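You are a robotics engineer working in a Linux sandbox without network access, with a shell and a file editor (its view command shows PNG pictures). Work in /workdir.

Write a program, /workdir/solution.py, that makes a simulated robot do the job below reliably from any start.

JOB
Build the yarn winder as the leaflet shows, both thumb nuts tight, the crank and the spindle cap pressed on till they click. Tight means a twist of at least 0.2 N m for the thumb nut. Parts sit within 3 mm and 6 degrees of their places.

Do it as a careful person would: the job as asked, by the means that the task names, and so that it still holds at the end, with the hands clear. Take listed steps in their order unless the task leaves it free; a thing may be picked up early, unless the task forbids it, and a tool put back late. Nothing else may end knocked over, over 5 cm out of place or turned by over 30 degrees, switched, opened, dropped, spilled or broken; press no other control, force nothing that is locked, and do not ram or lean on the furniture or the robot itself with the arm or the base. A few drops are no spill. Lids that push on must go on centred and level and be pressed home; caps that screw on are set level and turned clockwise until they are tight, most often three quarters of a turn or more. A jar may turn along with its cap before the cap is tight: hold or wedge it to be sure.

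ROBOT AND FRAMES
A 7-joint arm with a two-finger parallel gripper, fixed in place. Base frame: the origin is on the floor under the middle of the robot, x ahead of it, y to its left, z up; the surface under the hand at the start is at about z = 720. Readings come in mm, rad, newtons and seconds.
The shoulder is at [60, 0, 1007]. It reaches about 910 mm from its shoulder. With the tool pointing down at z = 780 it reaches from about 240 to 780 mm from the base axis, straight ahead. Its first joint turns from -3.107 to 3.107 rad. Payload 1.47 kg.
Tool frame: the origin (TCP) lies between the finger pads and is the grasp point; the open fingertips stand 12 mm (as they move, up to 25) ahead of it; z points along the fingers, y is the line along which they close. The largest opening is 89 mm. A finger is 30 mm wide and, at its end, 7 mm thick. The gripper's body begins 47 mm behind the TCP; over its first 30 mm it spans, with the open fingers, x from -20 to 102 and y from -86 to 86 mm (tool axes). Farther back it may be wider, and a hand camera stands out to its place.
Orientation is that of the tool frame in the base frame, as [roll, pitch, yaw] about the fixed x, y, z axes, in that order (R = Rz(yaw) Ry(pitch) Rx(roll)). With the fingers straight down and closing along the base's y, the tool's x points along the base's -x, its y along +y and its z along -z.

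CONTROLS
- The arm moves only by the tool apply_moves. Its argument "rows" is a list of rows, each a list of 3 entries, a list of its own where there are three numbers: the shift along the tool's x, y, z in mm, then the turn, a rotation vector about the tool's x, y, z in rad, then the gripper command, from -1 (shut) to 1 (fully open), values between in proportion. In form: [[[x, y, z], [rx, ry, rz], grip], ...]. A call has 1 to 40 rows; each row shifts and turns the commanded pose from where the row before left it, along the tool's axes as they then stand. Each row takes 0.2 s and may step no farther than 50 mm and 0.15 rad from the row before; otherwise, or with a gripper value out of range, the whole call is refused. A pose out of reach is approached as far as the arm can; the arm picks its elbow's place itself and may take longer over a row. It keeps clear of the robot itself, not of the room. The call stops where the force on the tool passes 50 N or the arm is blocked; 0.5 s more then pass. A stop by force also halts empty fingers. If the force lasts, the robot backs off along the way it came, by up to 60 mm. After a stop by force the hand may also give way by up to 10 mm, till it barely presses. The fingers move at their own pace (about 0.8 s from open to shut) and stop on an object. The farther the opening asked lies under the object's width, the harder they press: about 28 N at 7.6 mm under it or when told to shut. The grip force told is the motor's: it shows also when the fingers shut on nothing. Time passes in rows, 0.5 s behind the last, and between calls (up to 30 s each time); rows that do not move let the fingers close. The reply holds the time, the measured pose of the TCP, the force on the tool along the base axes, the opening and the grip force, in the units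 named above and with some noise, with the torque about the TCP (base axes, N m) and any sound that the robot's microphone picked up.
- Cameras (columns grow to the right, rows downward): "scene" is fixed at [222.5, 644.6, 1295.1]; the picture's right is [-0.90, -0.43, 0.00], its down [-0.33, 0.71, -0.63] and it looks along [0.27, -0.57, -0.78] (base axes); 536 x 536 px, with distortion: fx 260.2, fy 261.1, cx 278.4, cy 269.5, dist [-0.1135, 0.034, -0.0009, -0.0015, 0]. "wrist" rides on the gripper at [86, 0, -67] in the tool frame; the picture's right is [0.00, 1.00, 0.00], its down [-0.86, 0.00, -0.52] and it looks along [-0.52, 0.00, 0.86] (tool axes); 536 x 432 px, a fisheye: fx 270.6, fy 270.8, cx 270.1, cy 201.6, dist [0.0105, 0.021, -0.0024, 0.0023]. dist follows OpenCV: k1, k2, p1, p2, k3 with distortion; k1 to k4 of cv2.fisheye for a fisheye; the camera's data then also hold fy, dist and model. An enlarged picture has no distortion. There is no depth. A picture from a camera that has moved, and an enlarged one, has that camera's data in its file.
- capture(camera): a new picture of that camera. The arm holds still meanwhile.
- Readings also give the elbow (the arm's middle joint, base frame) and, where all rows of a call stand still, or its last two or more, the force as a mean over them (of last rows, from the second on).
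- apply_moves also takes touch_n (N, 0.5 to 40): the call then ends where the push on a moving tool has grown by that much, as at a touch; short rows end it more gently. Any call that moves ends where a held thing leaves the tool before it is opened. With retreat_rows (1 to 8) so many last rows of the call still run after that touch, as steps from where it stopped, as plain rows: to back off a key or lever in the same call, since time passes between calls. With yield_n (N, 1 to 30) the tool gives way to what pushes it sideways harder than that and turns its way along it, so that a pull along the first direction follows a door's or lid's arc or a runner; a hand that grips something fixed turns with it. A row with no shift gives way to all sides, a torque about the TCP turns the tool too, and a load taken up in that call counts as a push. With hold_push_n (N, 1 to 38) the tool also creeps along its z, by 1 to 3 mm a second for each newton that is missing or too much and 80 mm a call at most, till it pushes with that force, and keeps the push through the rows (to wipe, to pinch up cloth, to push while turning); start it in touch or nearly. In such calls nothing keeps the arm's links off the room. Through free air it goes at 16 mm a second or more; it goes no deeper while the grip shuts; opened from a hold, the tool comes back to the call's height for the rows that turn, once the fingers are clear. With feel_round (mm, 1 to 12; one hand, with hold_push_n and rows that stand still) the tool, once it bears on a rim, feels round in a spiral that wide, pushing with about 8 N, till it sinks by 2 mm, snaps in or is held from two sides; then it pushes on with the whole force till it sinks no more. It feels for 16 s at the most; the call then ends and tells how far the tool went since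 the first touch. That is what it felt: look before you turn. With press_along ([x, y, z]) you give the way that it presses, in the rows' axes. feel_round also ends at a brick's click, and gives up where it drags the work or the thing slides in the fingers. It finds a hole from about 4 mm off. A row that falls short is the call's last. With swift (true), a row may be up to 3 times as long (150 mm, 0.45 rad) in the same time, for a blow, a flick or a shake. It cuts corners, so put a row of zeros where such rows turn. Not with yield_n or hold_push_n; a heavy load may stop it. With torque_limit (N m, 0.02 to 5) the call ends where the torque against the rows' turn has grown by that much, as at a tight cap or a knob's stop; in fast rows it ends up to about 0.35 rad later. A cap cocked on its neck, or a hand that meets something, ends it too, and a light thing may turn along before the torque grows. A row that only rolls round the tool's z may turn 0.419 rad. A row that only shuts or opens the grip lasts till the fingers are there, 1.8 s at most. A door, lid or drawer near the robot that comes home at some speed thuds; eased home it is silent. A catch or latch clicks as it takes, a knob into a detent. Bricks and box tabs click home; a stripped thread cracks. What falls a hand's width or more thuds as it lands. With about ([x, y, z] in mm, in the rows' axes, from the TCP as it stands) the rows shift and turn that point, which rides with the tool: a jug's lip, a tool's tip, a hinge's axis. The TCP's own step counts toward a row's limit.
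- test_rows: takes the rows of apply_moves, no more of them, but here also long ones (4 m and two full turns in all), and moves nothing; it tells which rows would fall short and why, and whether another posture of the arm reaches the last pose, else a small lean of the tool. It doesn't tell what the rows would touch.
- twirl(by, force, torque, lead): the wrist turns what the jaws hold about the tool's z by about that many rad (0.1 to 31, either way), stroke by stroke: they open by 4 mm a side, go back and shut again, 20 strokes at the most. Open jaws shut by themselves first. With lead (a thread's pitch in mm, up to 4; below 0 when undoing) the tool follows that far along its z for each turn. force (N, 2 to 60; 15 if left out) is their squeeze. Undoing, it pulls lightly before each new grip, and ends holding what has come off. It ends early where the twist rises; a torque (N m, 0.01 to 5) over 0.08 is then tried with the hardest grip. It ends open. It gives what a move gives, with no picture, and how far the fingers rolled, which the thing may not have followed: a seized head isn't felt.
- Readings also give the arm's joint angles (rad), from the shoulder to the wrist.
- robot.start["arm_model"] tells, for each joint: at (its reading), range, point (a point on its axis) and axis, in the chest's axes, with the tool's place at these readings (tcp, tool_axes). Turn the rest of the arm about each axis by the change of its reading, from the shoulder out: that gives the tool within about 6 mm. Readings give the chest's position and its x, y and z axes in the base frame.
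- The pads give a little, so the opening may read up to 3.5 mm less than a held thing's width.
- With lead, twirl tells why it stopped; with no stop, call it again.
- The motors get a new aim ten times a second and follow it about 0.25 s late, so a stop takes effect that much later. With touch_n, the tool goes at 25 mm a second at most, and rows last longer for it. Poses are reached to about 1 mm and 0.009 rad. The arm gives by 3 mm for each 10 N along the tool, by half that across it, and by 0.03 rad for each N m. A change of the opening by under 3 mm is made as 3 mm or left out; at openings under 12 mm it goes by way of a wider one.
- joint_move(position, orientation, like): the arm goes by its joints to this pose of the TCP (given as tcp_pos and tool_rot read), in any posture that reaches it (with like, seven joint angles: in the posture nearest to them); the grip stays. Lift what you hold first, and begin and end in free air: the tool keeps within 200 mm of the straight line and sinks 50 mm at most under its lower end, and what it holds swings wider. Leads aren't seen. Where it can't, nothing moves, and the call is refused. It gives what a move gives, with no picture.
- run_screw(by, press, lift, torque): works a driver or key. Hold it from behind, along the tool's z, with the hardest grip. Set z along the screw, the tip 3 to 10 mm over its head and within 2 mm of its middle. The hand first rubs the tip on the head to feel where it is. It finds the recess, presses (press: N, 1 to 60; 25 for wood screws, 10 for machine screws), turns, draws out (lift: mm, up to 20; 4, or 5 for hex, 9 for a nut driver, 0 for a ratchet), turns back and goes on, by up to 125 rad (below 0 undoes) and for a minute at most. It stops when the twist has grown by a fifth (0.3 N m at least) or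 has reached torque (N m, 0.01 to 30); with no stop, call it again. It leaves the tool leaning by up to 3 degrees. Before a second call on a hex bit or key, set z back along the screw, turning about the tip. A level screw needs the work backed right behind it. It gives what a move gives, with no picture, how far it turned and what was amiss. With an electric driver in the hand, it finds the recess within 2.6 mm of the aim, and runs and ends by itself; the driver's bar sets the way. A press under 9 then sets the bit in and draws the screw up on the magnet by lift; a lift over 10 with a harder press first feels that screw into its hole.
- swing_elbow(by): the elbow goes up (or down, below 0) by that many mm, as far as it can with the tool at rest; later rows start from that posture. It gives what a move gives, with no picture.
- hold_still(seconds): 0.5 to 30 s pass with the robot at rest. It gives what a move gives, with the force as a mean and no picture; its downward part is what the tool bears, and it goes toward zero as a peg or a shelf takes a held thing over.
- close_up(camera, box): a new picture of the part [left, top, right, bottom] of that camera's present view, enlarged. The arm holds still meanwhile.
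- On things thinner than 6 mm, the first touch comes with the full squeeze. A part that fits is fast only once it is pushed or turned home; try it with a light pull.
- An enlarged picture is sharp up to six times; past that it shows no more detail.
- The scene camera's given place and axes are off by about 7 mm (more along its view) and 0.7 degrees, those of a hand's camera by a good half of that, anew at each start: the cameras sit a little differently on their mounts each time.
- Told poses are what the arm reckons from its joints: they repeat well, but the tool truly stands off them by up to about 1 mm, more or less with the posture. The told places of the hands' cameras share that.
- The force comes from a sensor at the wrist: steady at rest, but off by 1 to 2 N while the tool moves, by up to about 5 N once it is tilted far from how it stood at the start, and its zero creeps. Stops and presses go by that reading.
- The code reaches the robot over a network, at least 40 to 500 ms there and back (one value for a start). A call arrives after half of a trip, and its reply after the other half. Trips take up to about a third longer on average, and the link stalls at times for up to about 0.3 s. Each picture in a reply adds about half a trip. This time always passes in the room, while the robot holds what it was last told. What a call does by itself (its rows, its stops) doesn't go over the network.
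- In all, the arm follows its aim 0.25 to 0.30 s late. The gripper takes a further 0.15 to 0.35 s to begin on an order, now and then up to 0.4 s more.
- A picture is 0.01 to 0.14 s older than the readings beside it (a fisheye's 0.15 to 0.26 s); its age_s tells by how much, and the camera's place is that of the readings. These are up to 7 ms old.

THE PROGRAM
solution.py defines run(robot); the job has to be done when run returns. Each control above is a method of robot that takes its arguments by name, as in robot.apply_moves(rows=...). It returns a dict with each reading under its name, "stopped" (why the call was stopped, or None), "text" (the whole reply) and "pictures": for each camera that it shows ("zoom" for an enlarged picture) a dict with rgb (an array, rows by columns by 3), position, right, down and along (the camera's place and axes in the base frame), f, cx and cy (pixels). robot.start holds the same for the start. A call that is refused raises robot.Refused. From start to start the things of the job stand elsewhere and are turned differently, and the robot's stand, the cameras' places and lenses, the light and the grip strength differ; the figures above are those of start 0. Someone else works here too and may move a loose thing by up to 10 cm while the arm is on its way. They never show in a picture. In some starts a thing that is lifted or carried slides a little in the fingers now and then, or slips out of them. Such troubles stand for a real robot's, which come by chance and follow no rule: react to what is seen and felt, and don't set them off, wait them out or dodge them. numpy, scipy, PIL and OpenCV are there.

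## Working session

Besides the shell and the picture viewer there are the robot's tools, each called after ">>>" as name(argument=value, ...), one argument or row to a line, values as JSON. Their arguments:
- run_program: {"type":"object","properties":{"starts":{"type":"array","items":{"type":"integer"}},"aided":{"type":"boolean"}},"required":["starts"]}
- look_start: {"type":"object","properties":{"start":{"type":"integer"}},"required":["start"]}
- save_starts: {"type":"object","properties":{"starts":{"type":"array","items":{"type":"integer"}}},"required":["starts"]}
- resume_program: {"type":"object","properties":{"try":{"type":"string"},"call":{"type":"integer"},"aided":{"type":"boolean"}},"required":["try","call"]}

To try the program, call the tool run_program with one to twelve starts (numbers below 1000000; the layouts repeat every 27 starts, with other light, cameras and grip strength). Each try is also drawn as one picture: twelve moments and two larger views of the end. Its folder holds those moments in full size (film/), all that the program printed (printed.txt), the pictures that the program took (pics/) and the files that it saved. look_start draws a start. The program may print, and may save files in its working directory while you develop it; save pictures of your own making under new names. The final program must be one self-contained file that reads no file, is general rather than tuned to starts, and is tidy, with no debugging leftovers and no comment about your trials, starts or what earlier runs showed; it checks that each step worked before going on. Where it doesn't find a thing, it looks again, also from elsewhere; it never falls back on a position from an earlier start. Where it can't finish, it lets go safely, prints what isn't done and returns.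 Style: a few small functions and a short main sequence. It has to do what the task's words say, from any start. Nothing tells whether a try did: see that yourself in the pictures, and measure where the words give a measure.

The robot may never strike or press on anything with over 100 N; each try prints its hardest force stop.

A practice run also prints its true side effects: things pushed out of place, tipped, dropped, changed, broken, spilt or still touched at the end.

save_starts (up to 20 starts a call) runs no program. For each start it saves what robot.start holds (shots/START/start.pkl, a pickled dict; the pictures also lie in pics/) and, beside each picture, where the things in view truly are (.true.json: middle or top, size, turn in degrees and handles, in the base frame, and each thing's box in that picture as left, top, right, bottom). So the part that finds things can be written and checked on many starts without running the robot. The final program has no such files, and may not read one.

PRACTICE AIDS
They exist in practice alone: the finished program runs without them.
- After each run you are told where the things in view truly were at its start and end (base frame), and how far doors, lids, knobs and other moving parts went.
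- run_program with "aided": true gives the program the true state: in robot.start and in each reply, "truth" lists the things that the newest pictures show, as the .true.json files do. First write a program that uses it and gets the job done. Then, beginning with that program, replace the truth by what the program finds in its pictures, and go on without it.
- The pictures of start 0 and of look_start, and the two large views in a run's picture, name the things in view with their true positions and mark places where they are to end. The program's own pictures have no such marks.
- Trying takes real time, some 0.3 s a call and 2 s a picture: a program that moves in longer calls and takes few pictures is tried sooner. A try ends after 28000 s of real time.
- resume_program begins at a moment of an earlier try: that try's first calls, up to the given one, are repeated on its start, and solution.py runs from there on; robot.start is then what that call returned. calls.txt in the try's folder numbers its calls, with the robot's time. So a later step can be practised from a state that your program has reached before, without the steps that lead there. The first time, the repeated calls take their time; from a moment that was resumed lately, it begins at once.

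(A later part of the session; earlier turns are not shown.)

>>> run_program(
  starts=[4000,4002,4004,4006,4009,4011,4013,4015,4017,4019,4021,4023],
)

```text
start 4000: the program ran to its end; ended at 1503 s after 816 calls; force stops 0; side effects: none; picture: runs/051_start4000/film.png
truly, at the start (base frame, mm): red gear middle [272.0, 409.0, 747.0], turned -39.0 degrees; blue gear middle [285.0, 549.0, 735.0], turned -130.0 degrees; spindle gear middle [662.0, 172.0, 796.0], turned -110.0 degrees; gear bridge middle [403.0, 171.0, 734.0], turned -50.0 degrees; cone platter middle [559.0, 150.0, 729.0], turned 47.0 degrees; winding cone middle [846.0, 214.0, 761.0], turned 51.0 degrees; tall yarn guide middle [646.0, 40.0, 794.0], turned 65.0 degrees; short yarn guide middle [620.0, -14.0, 772.0], turned 65.0 degrees; thumb nut middle [380.0, 470.0, 727.0], turned -26.0 degrees; thumb nut middle [667.0, 324.0, 727.0], turned 26.0 degrees; winder crank middle [720.0, 229.0, 730.0], turned 98.0 degrees; spindle cap middle [376.0, 365.0, 729.0], turned -137.0 degrees; guide block middle [633.0, 13.0, 732.0], turned -25.0 degrees; bridge rest middle [403.0, 171.0, 725.0], turned -50.0 degrees
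truly, at the end (base frame, mm): red gear middle [477.0, 393.0, 772.0], turned -45.0 degrees; blue gear middle [524.0, 345.0, 760.0], turned -90.0 degrees; gear bridge middle [513.0, 357.0, 762.0], turned -45.0 degrees; cone platter middle [554.0, 316.0, 797.0], turned -72.0 degrees; winding cone middle [554.0, 316.0, 847.0], turned 114.0 degrees; tall yarn guide middle [646.0, 267.0, 792.0], turned 135.0 degrees; short yarn guide middle [603.0, 224.0, 770.0], turned -46.0 degrees; thumb nut middle [590.0, 280.0, 773.0], turned -83.0 degrees; thumb nut middle [435.0, 435.0, 773.0], turned -178.0 degrees; winder crank middle [461.0, 376.0, 808.0], turned -44.0 degrees; spindle cap middle [554.0, 315.0, 898.0], turned -137.0 degrees; leaflet middle [696.0, 512.0, 853.0], turned -49.0 degrees; bridge rest middle [403.0, 171.0, 725.0], turned -50.0 degrees
left thumb nut: tight at 0.33 N m
right thumb nut: tight at 0.30 N m
The yarn winder is built.

start 4002: the program ran to its end; ended at 1618 s after 787 calls; force stops 0; side effects: none; picture: runs/051_start4002/film.png
truly, at the start (base frame, mm): red gear middle [474.0, 242.0, 747.0], turned 111.0 degrees; blue gear middle [652.0, 350.0, 735.0], turned -100.0 degrees; spindle gear middle [685.0, 97.0, 796.0], turned 108.0 degrees; gear bridge middle [347.0, 212.0, 734.0], turned -42.0 degrees; cone platter middle [744.0, 239.0, 729.0], turned 134.0 degrees; winding cone middle [791.0, 153.0, 761.0], turned 172.0 degrees; tall yarn guide middle [595.0, 59.0, 794.0], turned 44.0 degrees; short yarn guide middle [552.0, 18.0, 772.0], turned 44.0 degrees; thumb nut middle [614.0, 133.0, 727.0], turned 13.0 degrees; thumb nut middle [376.0, 553.0, 727.0], turned -130.0 degrees; winder crank middle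 [519.0, 107.0, 730.0], turned 144.0 degrees; spindle cap middle [570.0, 174.0, 729.0], turned 11.0 degrees; guide block middle [574.0, 39.0, 732.0], turned -46.0 degrees
truly, at the end (base frame, mm): red gear middle [477.0, 393.0, 772.0], turned 161.0 degrees; blue gear middle [524.0, 346.0, 760.0], turned -90.0 degrees; gear bridge middle [513.0, 358.0, 762.0], turned -45.0 degrees; cone platter middle [554.0, 315.0, 797.0], turned -106.0 degrees; winding cone middle [555.0, 316.0, 847.0], turned -173.0 degrees; tall yarn guide middle [646.0, 267.0, 792.0], turned 134.0 degrees; short yarn guide middle [603.0, 224.0, 770.0], turned 134.0 degrees; thumb nut middle [590.0, 280.0, 773.0], turned 166.0 degrees; thumb nut middle [435.0, 435.0, 773.0], turned -169.0 degrees; winder crank middle [461.0, 376.0, 808.0], turned -45.0 degrees; spindle cap middle [554.0, 315.0, 898.0], turned -5.0 degrees; leaflet middle [697.0, 580.0, 853.0], turned -48.0 degrees; bridge rest middle [347.0, 212.0, 725.0], turned -42.0 degrees
left thumb nut: tight at 0.38 N m
right thumb nut: tight at 0.36 N m
The yarn winder is built.

start 4004: the program ran to its end; ended at 1712 s after 752 calls; force stops 0; side effects: none; picture: runs/051_start4004/film.png
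truly, at the start (base frame, mm): red gear middle [172.0, 477.0, 747.0], turned -92.0 degrees; blue gear middle [271.0, 576.0, 735.0], turned 151.0 degrees; spindle gear middle [625.0, 38.0, 796.0], turned 29.0 degrees; gear bridge middle [334.0, 250.0, 734.0], turned -42.0 degrees; cone platter middle [515.0, 189.0, 729.0], turned -132.0 degrees; winding cone middle [711.0, 307.0, 761.0], turned 6.0 degrees; tall yarn guide middle [550.0, 81.0, 794.0], turned 38.0 degrees; short yarn guide middle [503.0, 44.0, 772.0], turned 38.0 degrees; thumb nut middle [537.0, 501.0, 727.0], turned -81.0 degrees; thumb nut middle [251.0, 423.0, 727.0], turned -48.0 degrees; winder crank middle [424.0, 285.0, 730.0], turned 93.0 degrees; spindle cap middle [654.0, 397.0, 729.0], turned -3.0 degrees; bridge rest middle [334.0, 250.0, 725.0], turned -42.0 degrees; guide block middle [527.0, 63.0, 732.0], turned -52.0 degrees; leaflet middle [747.0, 511.0, 853.0], turned -43.0 degrees
truly, at the end (base frame, mm): red gear middle [442.0, 428.0, 772.0], turned -46.0 degrees; blue gear middle [489.0, 381.0, 760.0], turned -180.0 degrees; gear bridge middle [478.0, 393.0, 762.0], turned -45.0 degrees; cone platter middle [519.0, 351.0, 797.0], turned 48.0 degrees; winding cone middle [519.0, 351.0, 847.0], turned 6.0 degrees; tall yarn guide middle [610.0, 302.0, 792.0], turned 135.0 degrees; short yarn guide middle [568.0, 260.0, 770.0], turned 135.0 degrees; thumb nut middle [399.0, 470.0, 773.0], turned -157.0 degrees; thumb nut middle [555.0, 315.0, 773.0], turned -28.0 degrees; winder crank middle [426.0, 412.0, 808.0], turned -44.0 degrees; spindle cap middle [519.0, 351.0, 898.0], turned 43.0 degrees; bridge rest middle [333.0, 250.0, 725.0], turned -42.0 degrees; leaflet middle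 [747.0, 511.0, 853.0], turned -43.0 degrees
left thumb nut: tight at 0.31 N m
right thumb nut: tight at 0.33 N m
The yarn winder is built.

start 4006: the program ran to its end; ended at 1677 s after 817 calls; force stops 0; side effects: none; picture: runs/051_start4006/film.png
truly, at the start (base frame, mm): red gear middle [334.0, 450.0, 747.0], turned 46.0 degrees; blue gear middle [197.0, 453.0, 735.0], turned -122.0 degrees; spindle gear middle [685.0, 206.0, 796.0], turned -177.0 degrees; gear bridge middle [410.0, 245.0, 734.0], turned -58.0 degrees; cone platter middle [802.0, 233.0, 729.0], turned 155.0 degrees; winding cone middle [715.0, 366.0, 761.0], turned 113.0 degrees; tall yarn guide middle [684.0, 99.0, 794.0], turned 31.0 degrees; short yarn guide middle [633.0, 68.0, 772.0], turned 31.0 degrees; thumb nut middle [431.0, 358.0, 727.0], turned -147.0 degrees; thumb nut middle [661.0, 440.0, 727.0], turned 5.0 degrees; winder crank middle [531.0, 282.0, 730.0], turned -42.0 degrees; spindle cap middle [557.0, 211.0, 729.0], turned 54.0 degrees; guide block middle [659.0, 84.0, 732.0], turned -59.0 degrees; bridge rest middle [410.0, 245.0, 725.0], turned -58.0 degrees
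truly, at the end (base frame, mm): red gear middle [512.0, 428.0, 772.0], turned 58.0 degrees; blue gear middle [560.0, 381.0, 760.0], turned -158.0 degrees; gear bridge middle [548.0, 393.0, 762.0], turned -45.0 degrees; cone platter middle [589.0, 351.0, 797.0], turned 155.0 degrees; winding cone middle [589.0, 350.0, 847.0], turned 112.0 degrees; tall yarn guide middle [681.0, 302.0, 792.0], turned 135.0 degrees; short yarn guide middle [638.0, 260.0, 770.0], turned 134.0 degrees; thumb nut middle [626.0, 315.0, 773.0], turned -116.0 degrees; thumb nut middle [470.0, 470.0, 773.0], turned -8.0 degrees; winder crank middle [496.0, 412.0, 808.0], turned -45.0 degrees; spindle cap middle [590.0, 351.0, 898.0], turned 53.0 degrees; leaflet middle [809.0, 526.0, 853.0], turned -52.0 degrees; bridge rest middle [409.0, 244.0, 725.0], turned -58.0 degrees
left thumb nut: tight at 0.32 N m
right thumb nut: it is not on its post
right thumb nut: tight at 0.34 N m
The yarn winder is built.

start 4009: the program ran to its end; ended at 1812 s after 864 calls; force stops 0; side effects: none; picture: runs/051_start4009/film.png
truly, at the start (base frame, mm): red gear middle [365.0, 326.0, 747.0], turned 44.0 degrees; blue gear middle [494.0, 429.0, 735.0], turned 87.0 degrees; spindle gear middle [854.0, 140.0, 796.0], turned -129.0 degrees; gear bridge middle [446.0, 110.0, 734.0], turned -49.0 degrees; cone platter middle [632.0, 53.0, 729.0], turned -51.0 degrees; winding cone middle [801.0, 224.0, 761.0], turned -176.0 degrees; tall yarn guide middle [670.0, -46.0, 794.0], turned 45.0 degrees; short yarn guide middle [627.0, -89.0, 772.0], turned 45.0 degrees; thumb nut middle [618.0, 447.0, 727.0], turned 45.0 degrees; thumb nut middle [641.0, 367.0, 727.0], turned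 110.0 degrees; winder crank middle [479.0, 255.0, 730.0], turned 110.0 degrees; spindle cap middle [805.0, 63.0, 729.0], turned 4.0 degrees; bridge rest middle [446.0, 110.0, 725.0], turned -49.0 degrees; guide block middle [649.0, -67.0, 732.0], turned -45.0 degrees
truly, at the end (base frame, mm): red gear middle [548.0, 322.0, 772.0], turned 46.0 degrees; blue gear middle [595.0, 275.0, 760.0], turned 22.0 degrees; gear bridge middle [583.0, 287.0, 762.0], turned -45.0 degrees; cone platter middle [625.0, 244.0, 797.0], turned 135.0 degrees; winding cone middle [624.0, 245.0, 847.0], turned -161.0 degrees; tall yarn guide middle [716.0, 196.0, 792.0], turned 134.0 degrees; short yarn guide middle [674.0, 154.0, 770.0], turned 135.0 degrees; thumb nut middle [505.0, 364.0, 773.0], turned -178.0 degrees; thumb nut middle [661.0, 209.0, 773.0], turned 142.0 degrees; winder crank middle [531.0, 306.0, 808.0], turned -45.0 degrees; spindle cap middle [625.0, 245.0, 898.0], turned 36.0 degrees; leaflet middle [800.0, 460.0, 853.0], turned -44.0 degrees
gear bridge: it slipped from the fingers
left thumb nut: tight at 0.29 N m
right thumb nut: tight at 0.30 N m
The yarn winder is built.

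start 4011: the program ran to its end; ended at 1577 s after 889 calls; force stops 0; side effects: none; picture: runs/051_start4011/film.png
truly, at the start (base frame, mm): red gear middle [314.0, 315.0, 747.0], turned 38.0 degrees; blue gear middle [547.0, 470.0, 735.0], turned 54.0 degrees; spindle gear middle [611.0, -12.0, 796.0], turned -118.0 degrees; gear bridge middle [505.0, 207.0, 734.0], turned -47.0 degrees; cone platter middle [809.0, 208.0, 729.0], turned 77.0 degrees; winding cone middle [650.0, 376.0, 761.0], turned 37.0 degrees; tall yarn guide middle [725.0, 78.0, 794.0], turned 36.0 degrees; short yarn guide middle [677.0, 42.0, 772.0], turned 36.0 degrees; thumb nut middle [516.0, 89.0, 727.0], turned 161.0 degrees; thumb nut middle [240.0, 430.0, 727.0], turned 122.0 degrees; winder crank middle [664.0, 220.0, 730.0], turned -145.0 degrees; spindle cap middle [713.0, 346.0, 729.0], turned -6.0 degrees; bridge rest middle [505.0, 207.0, 725.0], turned -47.0 degrees; guide block middle [701.0, 60.0, 732.0], turned -54.0 degrees
truly, at the end (base frame, mm): red gear middle [477.0, 393.0, 772.0], turned 71.0 degrees; blue gear middle [524.0, 346.0, 760.0], turned -2.0 degrees; gear bridge middle [513.0, 357.0, 762.0], turned -45.0 degrees; cone platter middle [554.0, 315.0, 797.0], turned 76.0 degrees; winding cone middle [554.0, 316.0, 847.0], turned 44.0 degrees; tall yarn guide middle [646.0, 267.0, 792.0], turned -46.0 degrees; short yarn guide middle [603.0, 224.0, 770.0], turned -43.0 degrees; thumb nut middle [590.0, 280.0, 773.0], turned -137.0 degrees; thumb nut middle [435.0, 435.0, 773.0], turned 79.0 degrees; winder crank middle [461.0, 377.0, 808.0], turned -46.0 degrees; spindle cap middle [554.0, 315.0, 898.0], turned 23.0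 degrees; leaflet middle [704.0, 555.0, 853.0], turned -43.0 degrees; bridge rest middle [505.0, 207.0, 725.0], turned -47.0 degrees
left thumb nut: tight at 0.35 N m
right thumb nut: tight at 0.33 N m
The yarn winder is built.

start 4013: the program ran to its end; ended at 1608 s after 833 calls; force stops 0; side effects: none; picture: runs/051_start4013/film.png
truly, at the start (base frame, mm): red gear middle [185.0, 543.0, 747.0], turned 139.0 degrees; blue gear middle [237.0, 627.0, 735.0], turned 125.0 degrees; spindle gear middle [698.0, 335.0, 796.0], turned 1.0 degrees; gear bridge middle [334.0, 328.0, 734.0], turned -51.0 degrees; cone platter middle [539.0, 247.0, 729.0], turned 48.0 degrees; winding cone middle [817.0, 354.0, 761.0], turned 19.0 degrees; tall yarn guide middle [586.0, 141.0, 794.0], turned 67.0 degrees; short yarn guide middle [563.0, 86.0, 772.0], turned 67.0 degrees; thumb nut middle [419.0, 383.0, 727.0], turned -22.0 degrees; thumb nut middle [491.0, 186.0, 727.0], turned -40.0 degrees; winder crank middle [538.0, 538.0, 730.0], turned 88.0 degrees; spindle cap middle [744.0, 235.0, 729.0], turned -19.0 degrees; blue braiding bobbin middle [70.0, 608.0, 738.0], turned -45.0 degrees; green braiding bobbin middle [132.0, 653.0, 738.0], turned -45.0 degrees; red braiding bobbin middle [17.0, 661.0, 738.0], turned -45.0 degrees; bridge rest middle [334.0, 328.0, 725.0], turned -51.0 degrees
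truly, at the end (base frame, mm): red gear middle [442.0, 499.0, 772.0], turned 110.0 degrees; blue gear middle [489.0, 452.0, 760.0], turned 87.0 degrees; gear bridge middle [478.0, 464.0, 762.0], turned -45.0 degrees; cone platter middle [519.0, 422.0, 797.0], turned -46.0 degrees; winding cone middle [519.0, 421.0, 847.0], turned -10.0 degrees; tall yarn guide middle [610.0, 373.0, 792.0], turned 134.0 degrees; short yarn guide middle [568.0, 331.0, 770.0], turned 134.0 degrees; thumb nut middle [555.0, 386.0, 773.0], turned 14.0 degrees; thumb nut middle [399.0, 541.0, 773.0], turned 19.0 degrees; winder crank middle [425.0, 483.0, 808.0], turned -46.0 degrees; spindle cap middle [519.0, 421.0, 898.0], turned 10.0 degrees; leaflet middle [626.0, 704.0, 853.0], turned -36.0 degrees; bridge rest middle [335.0, 329.0, 725.0], turned -51.0 degrees
left thumb nut: it slipped from the fingers
left thumb nut: tight at 0.30 N m
right thumb nut: tight at 0.30 N m
cone platter: it slipped from the fingers
The yarn winder is built.

start 4015: the program ran to its end; ended at 1515 s after 804 calls; force stops 0; side effects: none; picture: runs/051_start4015/film.png
truly, at the start (base frame, mm): red gear middle [207.0, 524.0, 747.0], turned -15.0 degrees; blue gear middle [395.0, 633.0, 735.0], turned -132.0 degrees; spindle gear middle [491.0, 133.0, 796.0], turned -147.0 degrees; gear bridge middle [375.0, 312.0, 734.0], turned -44.0 degrees; cone platter middle [538.0, 214.0, 729.0], turned -45.0 degrees; winding cone middle [608.0, 52.0, 761.0], turned 33.0 degrees; tall yarn guide middle [691.0, 214.0, 794.0], turned 28.0 degrees; short yarn guide middle [639.0, 186.0, 772.0], turned 28.0 degrees; thumb nut middle [346.0, 247.0, 727.0], turned 87.0 degrees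; thumb nut middle [345.0, 590.0, 727.0], turned 63.0 degrees; winder crank middle [333.0, 495.0, 730.0], turned 175.0 degrees; spindle cap middle [768.0, 133.0, 729.0], turned -153.0 degrees; blue braiding bobbin middle [106.0, 573.0, 738.0], turned -45.0 degrees; red braiding bobbin middle [53.0, 626.0, 738.0], turned -45.0 degrees; green braiding bobbin middle [168.0, 617.0, 738.0], turned -45.0 degrees; yellow braiding bobbin middle [115.0, 670.0, 738.0], turned -45.0 degrees
truly, at the end (base frame, mm): red gear middle [478.0, 463.0, 772.0], turned -20.0 degrees; blue gear middle [525.0, 416.0, 760.0], turned -67.0 degrees; gear bridge middle [513.0, 429.0, 762.0], turned -45.0 degrees; cone platter middle [555.0, 385.0, 797.0], turned 118.0 degrees; winding cone middle [554.0, 386.0, 847.0], turned 59.0 degrees; tall yarn guide middle [646.0, 337.0, 792.0], turned 134.0 degrees; short yarn guide middle [603.0, 295.0, 770.0], turned 135.0 degrees; thumb nut middle [590.0, 350.0, 773.0], turned 124.0 degrees; thumb nut middle [435.0, 506.0, 773.0], turned 40.0 degrees; winder crank middle [462.0, 447.0, 808.0], turned -44.0 degrees; spindle cap middle [554.0, 386.0, 898.0], turned 177.0 degrees; leaflet middle [680.0, 633.0, 853.0], turned -50.0 degrees; bridge rest middle [375.0, 312.0, 725.0], turned -44.0 degrees
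red gear: it has moved
left thumb nut: tight at 0.29 N m
right thumb nut: tight at 0.31 N m
The yarn winder is built.

start 4017: the program ran to its end; ended at 1713 s after 809 calls; force stops 0; side effects: none; picture: runs/051_start4017/film.png
truly, at the start (base frame, mm): red gear middle [170.0, 426.0, 747.0], turned -39.0 degrees; blue gear middle [525.0, 518.0, 735.0], turned 56.0 degrees; spindle gear middle [762.0, 255.0, 796.0], turned -78.0 degrees; gear bridge middle [364.0, 223.0, 734.0], turned -45.0 degrees; cone platter middle [559.0, 116.0, 729.0], turned -51.0 degrees; winding cone middle [669.0, 342.0, 761.0], turned -166.0 degrees; tall yarn guide middle [722.0, 106.0, 794.0], turned 19.0 degrees; short yarn guide middle [665.0, 87.0, 772.0], turned 19.0 degrees; thumb nut middle [337.0, 166.0, 727.0], turned 16.0 degrees; thumb nut middle [616.0, 395.0, 727.0], turned 8.0 degrees; winder crank middle [461.0, 242.0, 730.0], turned 160.0 degrees; spindle cap middle [385.0, 288.0, 729.0], turned -164.0 degrees; bridge rest middle [364.0, 223.0, 725.0], turned -45.0 degrees
truly, at the end (base frame, mm): red gear middle [477.0, 392.0, 772.0], turned -44.0 degrees; blue gear middle [524.0, 345.0, 760.0], turned -23.0 degrees; gear bridge middle [512.0, 357.0, 762.0], turned -45.0 degrees; cone platter middle [554.0, 315.0, 797.0], turned -169.0 degrees; winding cone middle [555.0, 316.0, 847.0], turned -166.0 degrees; tall yarn guide middle [646.0, 267.0, 792.0], turned -46.0 degrees; short yarn guide middle [603.0, 224.0, 770.0], turned 135.0 degrees; thumb nut middle [435.0, 435.0, 773.0], turned 3.0 degrees; thumb nut middle [590.0, 279.0, 773.0], turned 173.0 degrees; winder crank middle [461.0, 376.0, 808.0], turned -44.0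 degrees; spindle cap middle [554.0, 315.0, 898.0], turned -149.0 degrees; leaflet middle [728.0, 539.0, 853.0], turned -43.0 degrees; bridge rest middle [364.0, 223.0, 725.0], turned -45.0 degrees
left thumb nut: tight at 0.31 N m
right thumb nut: tight at 0.32 N m
The yarn winder is built.

start 4019: the program ran to its end; ended at 1560 s after 825 calls; force stops 0; side effects: none; picture: runs/051_start4019/film.png
truly, at the start (base frame, mm): red gear middle [414.0, 660.0, 747.0], turned -166.0 degrees; blue gear middle [234.0, 416.0, 735.0], turned -44.0 degrees; spindle gear middle [704.0, 379.0, 796.0], turned -9.0 degrees; gear bridge middle [401.0, 225.0, 734.0], turned -52.0 degrees; cone platter middle [523.0, 263.0, 729.0], turned -55.0 degrees; winding cone middle [712.0, 142.0, 761.0], turned -131.0 degrees; tall yarn guide middle [617.0, 161.0, 794.0], turned 25.0 degrees; short yarn guide middle [563.0, 136.0, 772.0], turned 25.0 degrees; thumb nut middle [607.0, 484.0, 727.0], turned 138.0 degrees; thumb nut middle [353.0, 443.0, 727.0], turned 69.0 degrees; winder crank middle [430.0, 330.0, 730.0], turned 18.0 degrees; spindle cap middle [647.0, 248.0, 729.0], turned 145.0 degrees; blue braiding bobbin middle [106.0, 573.0, 738.0], turned -45.0 degrees; green braiding bobbin middle [167.0, 617.0, 738.0], turned -45.0 degrees; red braiding bobbin middle [53.0, 626.0, 738.0], turned -45.0 degrees; yellow braiding bobbin middle [114.0, 670.0, 738.0], turned -45.0 degrees
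truly, at the end (base frame, mm): red gear middle [477.0, 463.0, 772.0], turned -135.0 degrees; blue gear middle [524.0, 417.0, 760.0], turned -68.0 degrees; gear bridge middle [512.0, 428.0, 762.0], turned -45.0 degrees; cone platter middle [554.0, 386.0, 797.0], turned 94.0 degrees; winding cone middle [554.0, 386.0, 847.0], turned -100.0 degrees; tall yarn guide middle [646.0, 338.0, 792.0], turned 135.0 degrees; short yarn guide middle [603.0, 295.0, 770.0], turned 135.0 degrees; thumb nut middle [435.0, 506.0, 773.0], turned 91.0 degrees; thumb nut middle [590.0, 350.0, 773.0], turned 90.0 degrees; winder crank middle [460.0, 447.0, 808.0], turned -46.0 degrees; spindle cap middle [554.0, 386.0, 898.0], turned -154.0 degrees; leaflet middle [761.0, 582.0, 853.0], turned -38.0 degrees; bridge rest middle [402.0, 225.0, 725.0], turned -52.0 degrees
left thumb nut: it has moved
left thumb nut: tight at 0.32 N m
right thumb nut: tight at 0.30 N m
The yarn winder is built.

start 4021: the program ran to its end; ended at 1780 s after 810 calls; force stops 0; side effects: none; picture: runs/051_start4021/film.png
truly, at the start (base frame, mm): red gear middle [233.0, 500.0, 747.0], turned 45.0 degrees; blue gear middle [408.0, 566.0, 735.0], turned -106.0 degrees; spindle gear middle [731.0, 261.0, 796.0], turned -40.0 degrees; gear bridge middle [351.0, 242.0, 734.0], turned -48.0 degrees; cone platter middle [672.0, 79.0, 729.0], turned 26.0 degrees; winding cone middle [654.0, 331.0, 761.0], turned -132.0 degrees; tall yarn guide middle [620.0, 166.0, 794.0], turned 50.0 degrees; short yarn guide middle [581.0, 120.0, 772.0], turned 50.0 degrees; thumb nut middle [467.0, 134.0, 727.0], turned 122.0 degrees; thumb nut middle [364.0, 349.0, 727.0], turned 49.0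 degrees; winder crank middle [461.0, 268.0, 730.0], turned 22.0 degrees; spindle cap middle [341.0, 166.0, 729.0], turned 13.0 degrees; blue braiding bobbin middle [70.0, 537.0, 738.0], turned -45.0 degrees; bridge rest middle [351.0, 242.0, 725.0], turned -48.0 degrees; green braiding bobbin middle [132.0, 582.0, 738.0], turned -45.0 degrees; red braiding bobbin middle [17.0, 590.0, 738.0], turned -45.0 degrees
truly, at the end (base frame, mm): red gear middle [442.0, 428.0, 772.0], turned 71.0 degrees; blue gear middle [489.0, 381.0, 760.0], turned -134.0 degrees; gear bridge middle [477.0, 393.0, 762.0], turned -45.0 degrees; cone platter middle [519.0, 351.0, 797.0], turned 104.0 degrees; winding cone middle [519.0, 351.0, 847.0], turned -117.0 degrees; tall yarn guide middle [610.0, 302.0, 792.0], turned 135.0 degrees; short yarn guide middle [568.0, 260.0, 770.0], turned 135.0 degrees; thumb nut middle [399.0, 470.0, 773.0], turned 137.0 degrees; thumb nut middle [555.0, 315.0, 773.0], turned 80.0 degrees; winder crank middle [426.0, 412.0, 808.0], turned -45.0 degrees; spindle cap middle [519.0, 351.0, 898.0], turned 14.0 degrees; leaflet middle [648.0, 591.0, 853.0], turned -56.0 degrees; bridge rest middle [352.0, 242.0, 725.0], turned -48.0 degrees; guide block middle [601.0, 143.0, 732.0], turned -40.0 degrees
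left thumb nut: tight at 0.31 N m
right thumb nut: tight at 0.32 N m
The yarn winder is built.

start 4023: the program ran to its end; ended at 1521 s after 750 calls; force stops 0; side effects: none; picture: runs/051_start4023/film.png
truly, at the start (base frame, mm): red gear middle [400.0, 322.0, 747.0], turned -25.0 degrees; blue gear middle [290.0, 551.0, 735.0], turned -170.0 degrees; spindle gear middle [664.0, 314.0, 796.0], turned 104.0 degrees; gear bridge middle [222.0, 347.0, 734.0], turned -51.0 degrees; cone platter middle [467.0, 171.0, 729.0], turned -134.0 degrees; winding cone middle [585.0, 429.0, 761.0], turned -2.0 degrees; tall yarn guide middle [614.0, 106.0, 794.0], turned 13.0 degrees; short yarn guide middle [556.0, 92.0, 772.0], turned 13.0 degrees; thumb nut middle [253.0, 495.0, 727.0], turned 48.0 degrees; thumb nut middle [503.0, 490.0, 727.0], turned 111.0 degrees; winder crank middle [364.0, 592.0, 730.0], turned -57.0 degrees; spindle cap middle [691.0, 183.0, 729.0], turned -101.0 degrees; bridge rest middle [222.0, 347.0, 725.0], turned -51.0 degrees; blue braiding bobbin middle [35.0, 573.0, 738.0], turned -45.0 degrees; green braiding bobbin middle [97.0, 617.0, 738.0], turned -45.0 degrees; red braiding bobbin middle [-18.0, 626.0, 738.0], turned -45.0 degrees
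truly, at the end (base frame, mm): red gear middle [406.0, 463.0, 772.0], turned -32.0 degrees; blue gear middle [453.0, 416.0, 760.0], turned -180.0 degrees; gear bridge middle [442.0, 428.0, 762.0], turned -45.0 degrees; cone platter middle [484.0, 386.0, 797.0], turned -104.0 degrees; winding cone middle [484.0, 386.0, 847.0], turned -1.0 degrees; tall yarn guide middle [575.0, 337.0, 792.0], turned -45.0 degrees; short yarn guide middle [532.0, 295.0, 770.0], turned 135.0 degrees; thumb nut middle [364.0, 506.0, 773.0], turned 5.0 degrees; thumb nut middle [520.0, 350.0, 773.0], turned -24.0 degrees; winder crank middle [390.0, 447.0, 808.0], turned -44.0 degrees; spindle cap middle [484.0, 386.0, 898.0], turned -70.0 degrees; leaflet middle [603.0, 660.0, 853.0], turned -49.0 degrees; bridge rest middle [222.0, 347.0, 725.0], turned -51.0 degrees
left thumb nut: tight at 0.36 N m
right thumb nut: tight at 0.35 N m
The yarn winder is built.
```

```bash
cd /workdir && md5sum solution.py && wc -l solution.py && python3 -c "import ast;ast.parse(open('solution.py').read());print('parses')" && grep -nE "open\(|pickle|np\.load|imread|imwrite|truth" solution.py | head; ls runs | tail -14; ls runs/051_start4006
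```

```text
ebb7b80e2ed36bf3ab250b1702b255f2  solution.py
1965 solution.py
parses
050_start3022
050_start3023
051_start4000
051_start4002
051_start4004
051_start4006
051_start4009
051_start4011
051_start4013
051_start4015
051_start4017
051_start4019
051_start4021
051_start4023
calls.txt
film
film.png
pics
printed.txt
solution.py
```

View /workdir/runs/051_start4006/film.png

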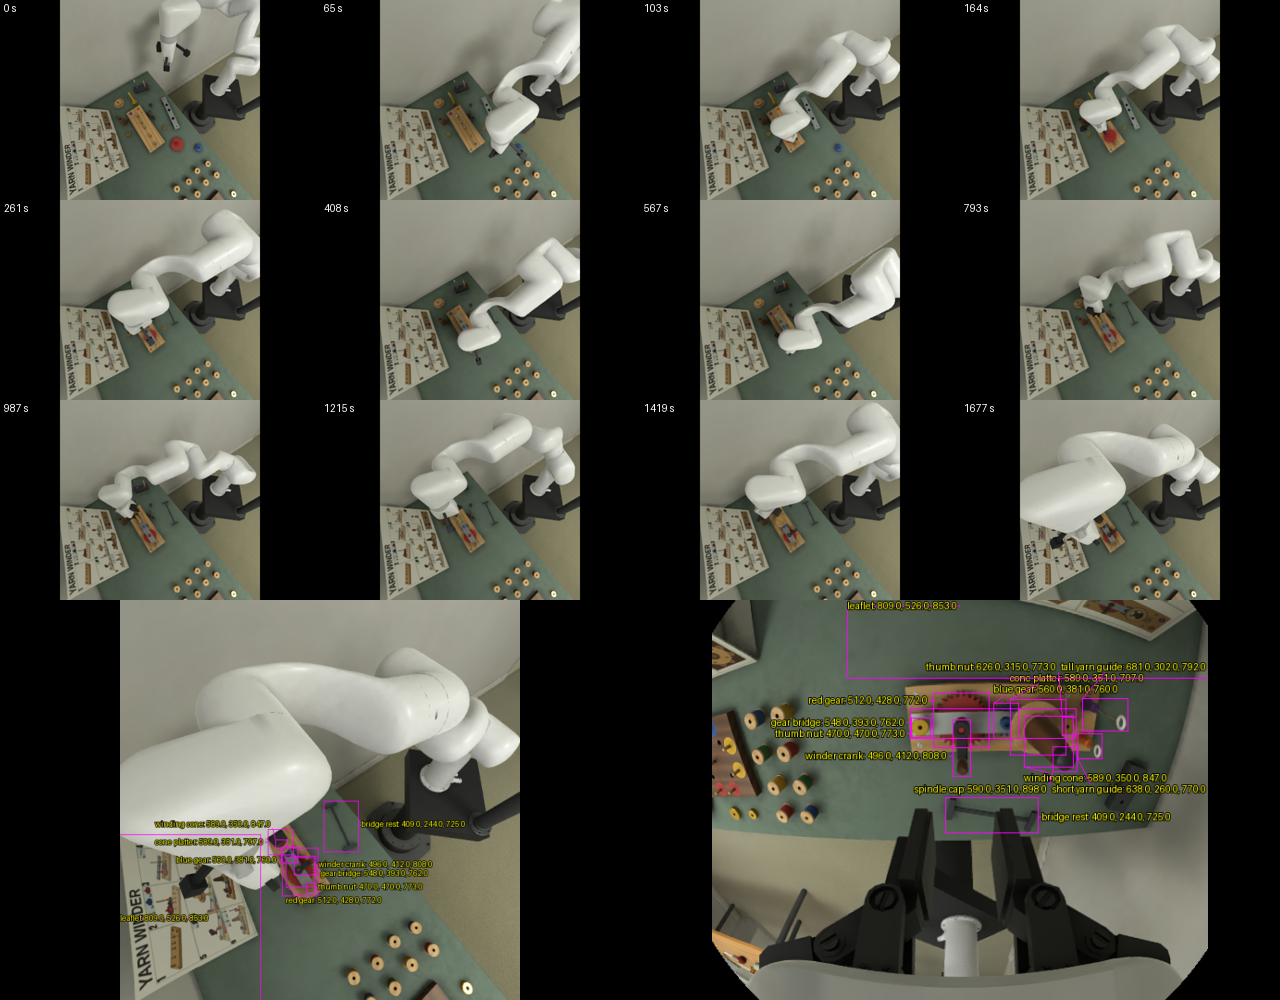

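View /workdir/runs/051_start4013/film.png

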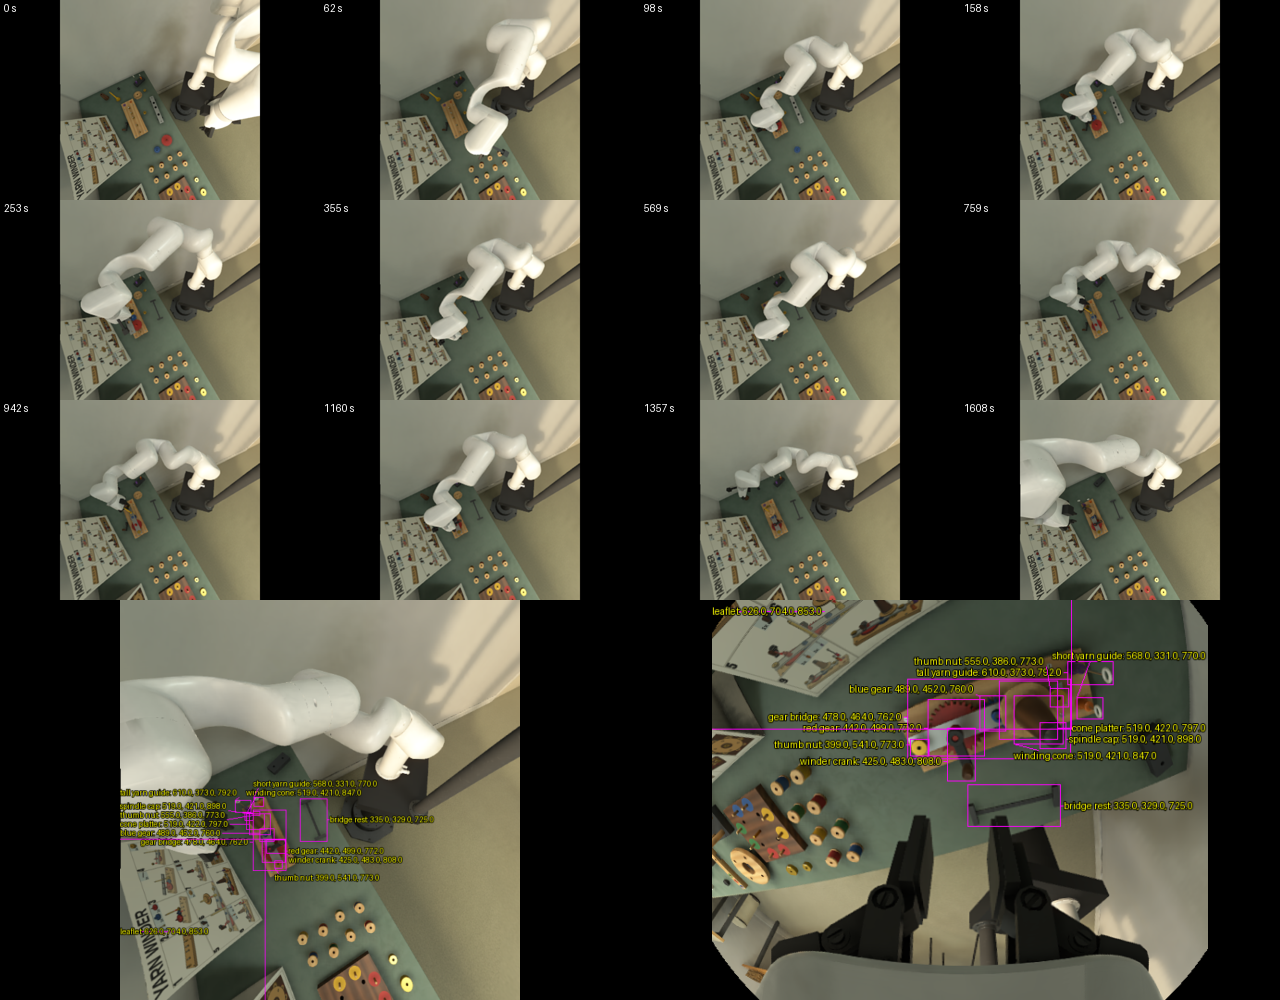

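```bash
cd /workdir && for d in runs/051_start*; do echo "== $d $(md5sum < $d/solution.py | cut -c1-8)"; cat $d/printed.txt | cut -c1-200; done
```

```text
== runs/051_start4000 ebb7b80e
left thumb nut: tight at 0.33 N m
right thumb nut: tight at 0.30 N m
The yarn winder is built.
== runs/051_start4002 ebb7b80e
left thumb nut: tight at 0.38 N m
right thumb nut: tight at 0.36 N m
The yarn winder is built.
== runs/051_start4004 ebb7b80e
left thumb nut: tight at 0.31 N m
right thumb nut: tight at 0.33 N m
The yarn winder is built.
== runs/051_start4006 ebb7b80e
left thumb nut: tight at 0.32 N m
right thumb nut: it is not on its post
right thumb nut: tight at 0.34 N m
The yarn winder is built.
== runs/051_start4009 ebb7b80e
gear bridge: it slipped from the fingers
left thumb nut: tight at 0.29 N m
right thumb nut: tight at 0.30 N m
The yarn winder is built.
== runs/051_start4011 ebb7b80e
left thumb nut: tight at 0.35 N m
right thumb nut: tight at 0.33 N m
The yarn winder is built.
== runs/051_start4013 ebb7b80e
left thumb nut: it slipped from the fingers
left thumb nut: tight at 0.30 N m
right thumb nut: tight at 0.30 N m
cone platter: it slipped from the fingers
The yarn winder is built.
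== runs/051_start4015 ebb7b80e
red gear: it has moved
left thumb nut: tight at 0.29 N m
right thumb nut: tight at 0.31 N m
The yarn winder is built.
== runs/051_start4017 ebb7b80e
left thumb nut: tight at 0.31 N m
right thumb nut: tight at 0.32 N m
The yarn winder is built.
== runs/051_start4019 ebb7b80e
left thumb nut: it has moved
left thumb nut: tight at 0.32 N m
right thumb nut: tight at 0.30 N m
The yarn winder is built.
== runs/051_start4021 ebb7b80e
left thumb nut: tight at 0.31 N m
right thumb nut: tight at 0.32 N m
The yarn winder is built.
== runs/051_start4023 ebb7b80e
left thumb nut: tight at 0.36 N m
right thumb nut: tight at 0.35 N m
The yarn winder is built.
```

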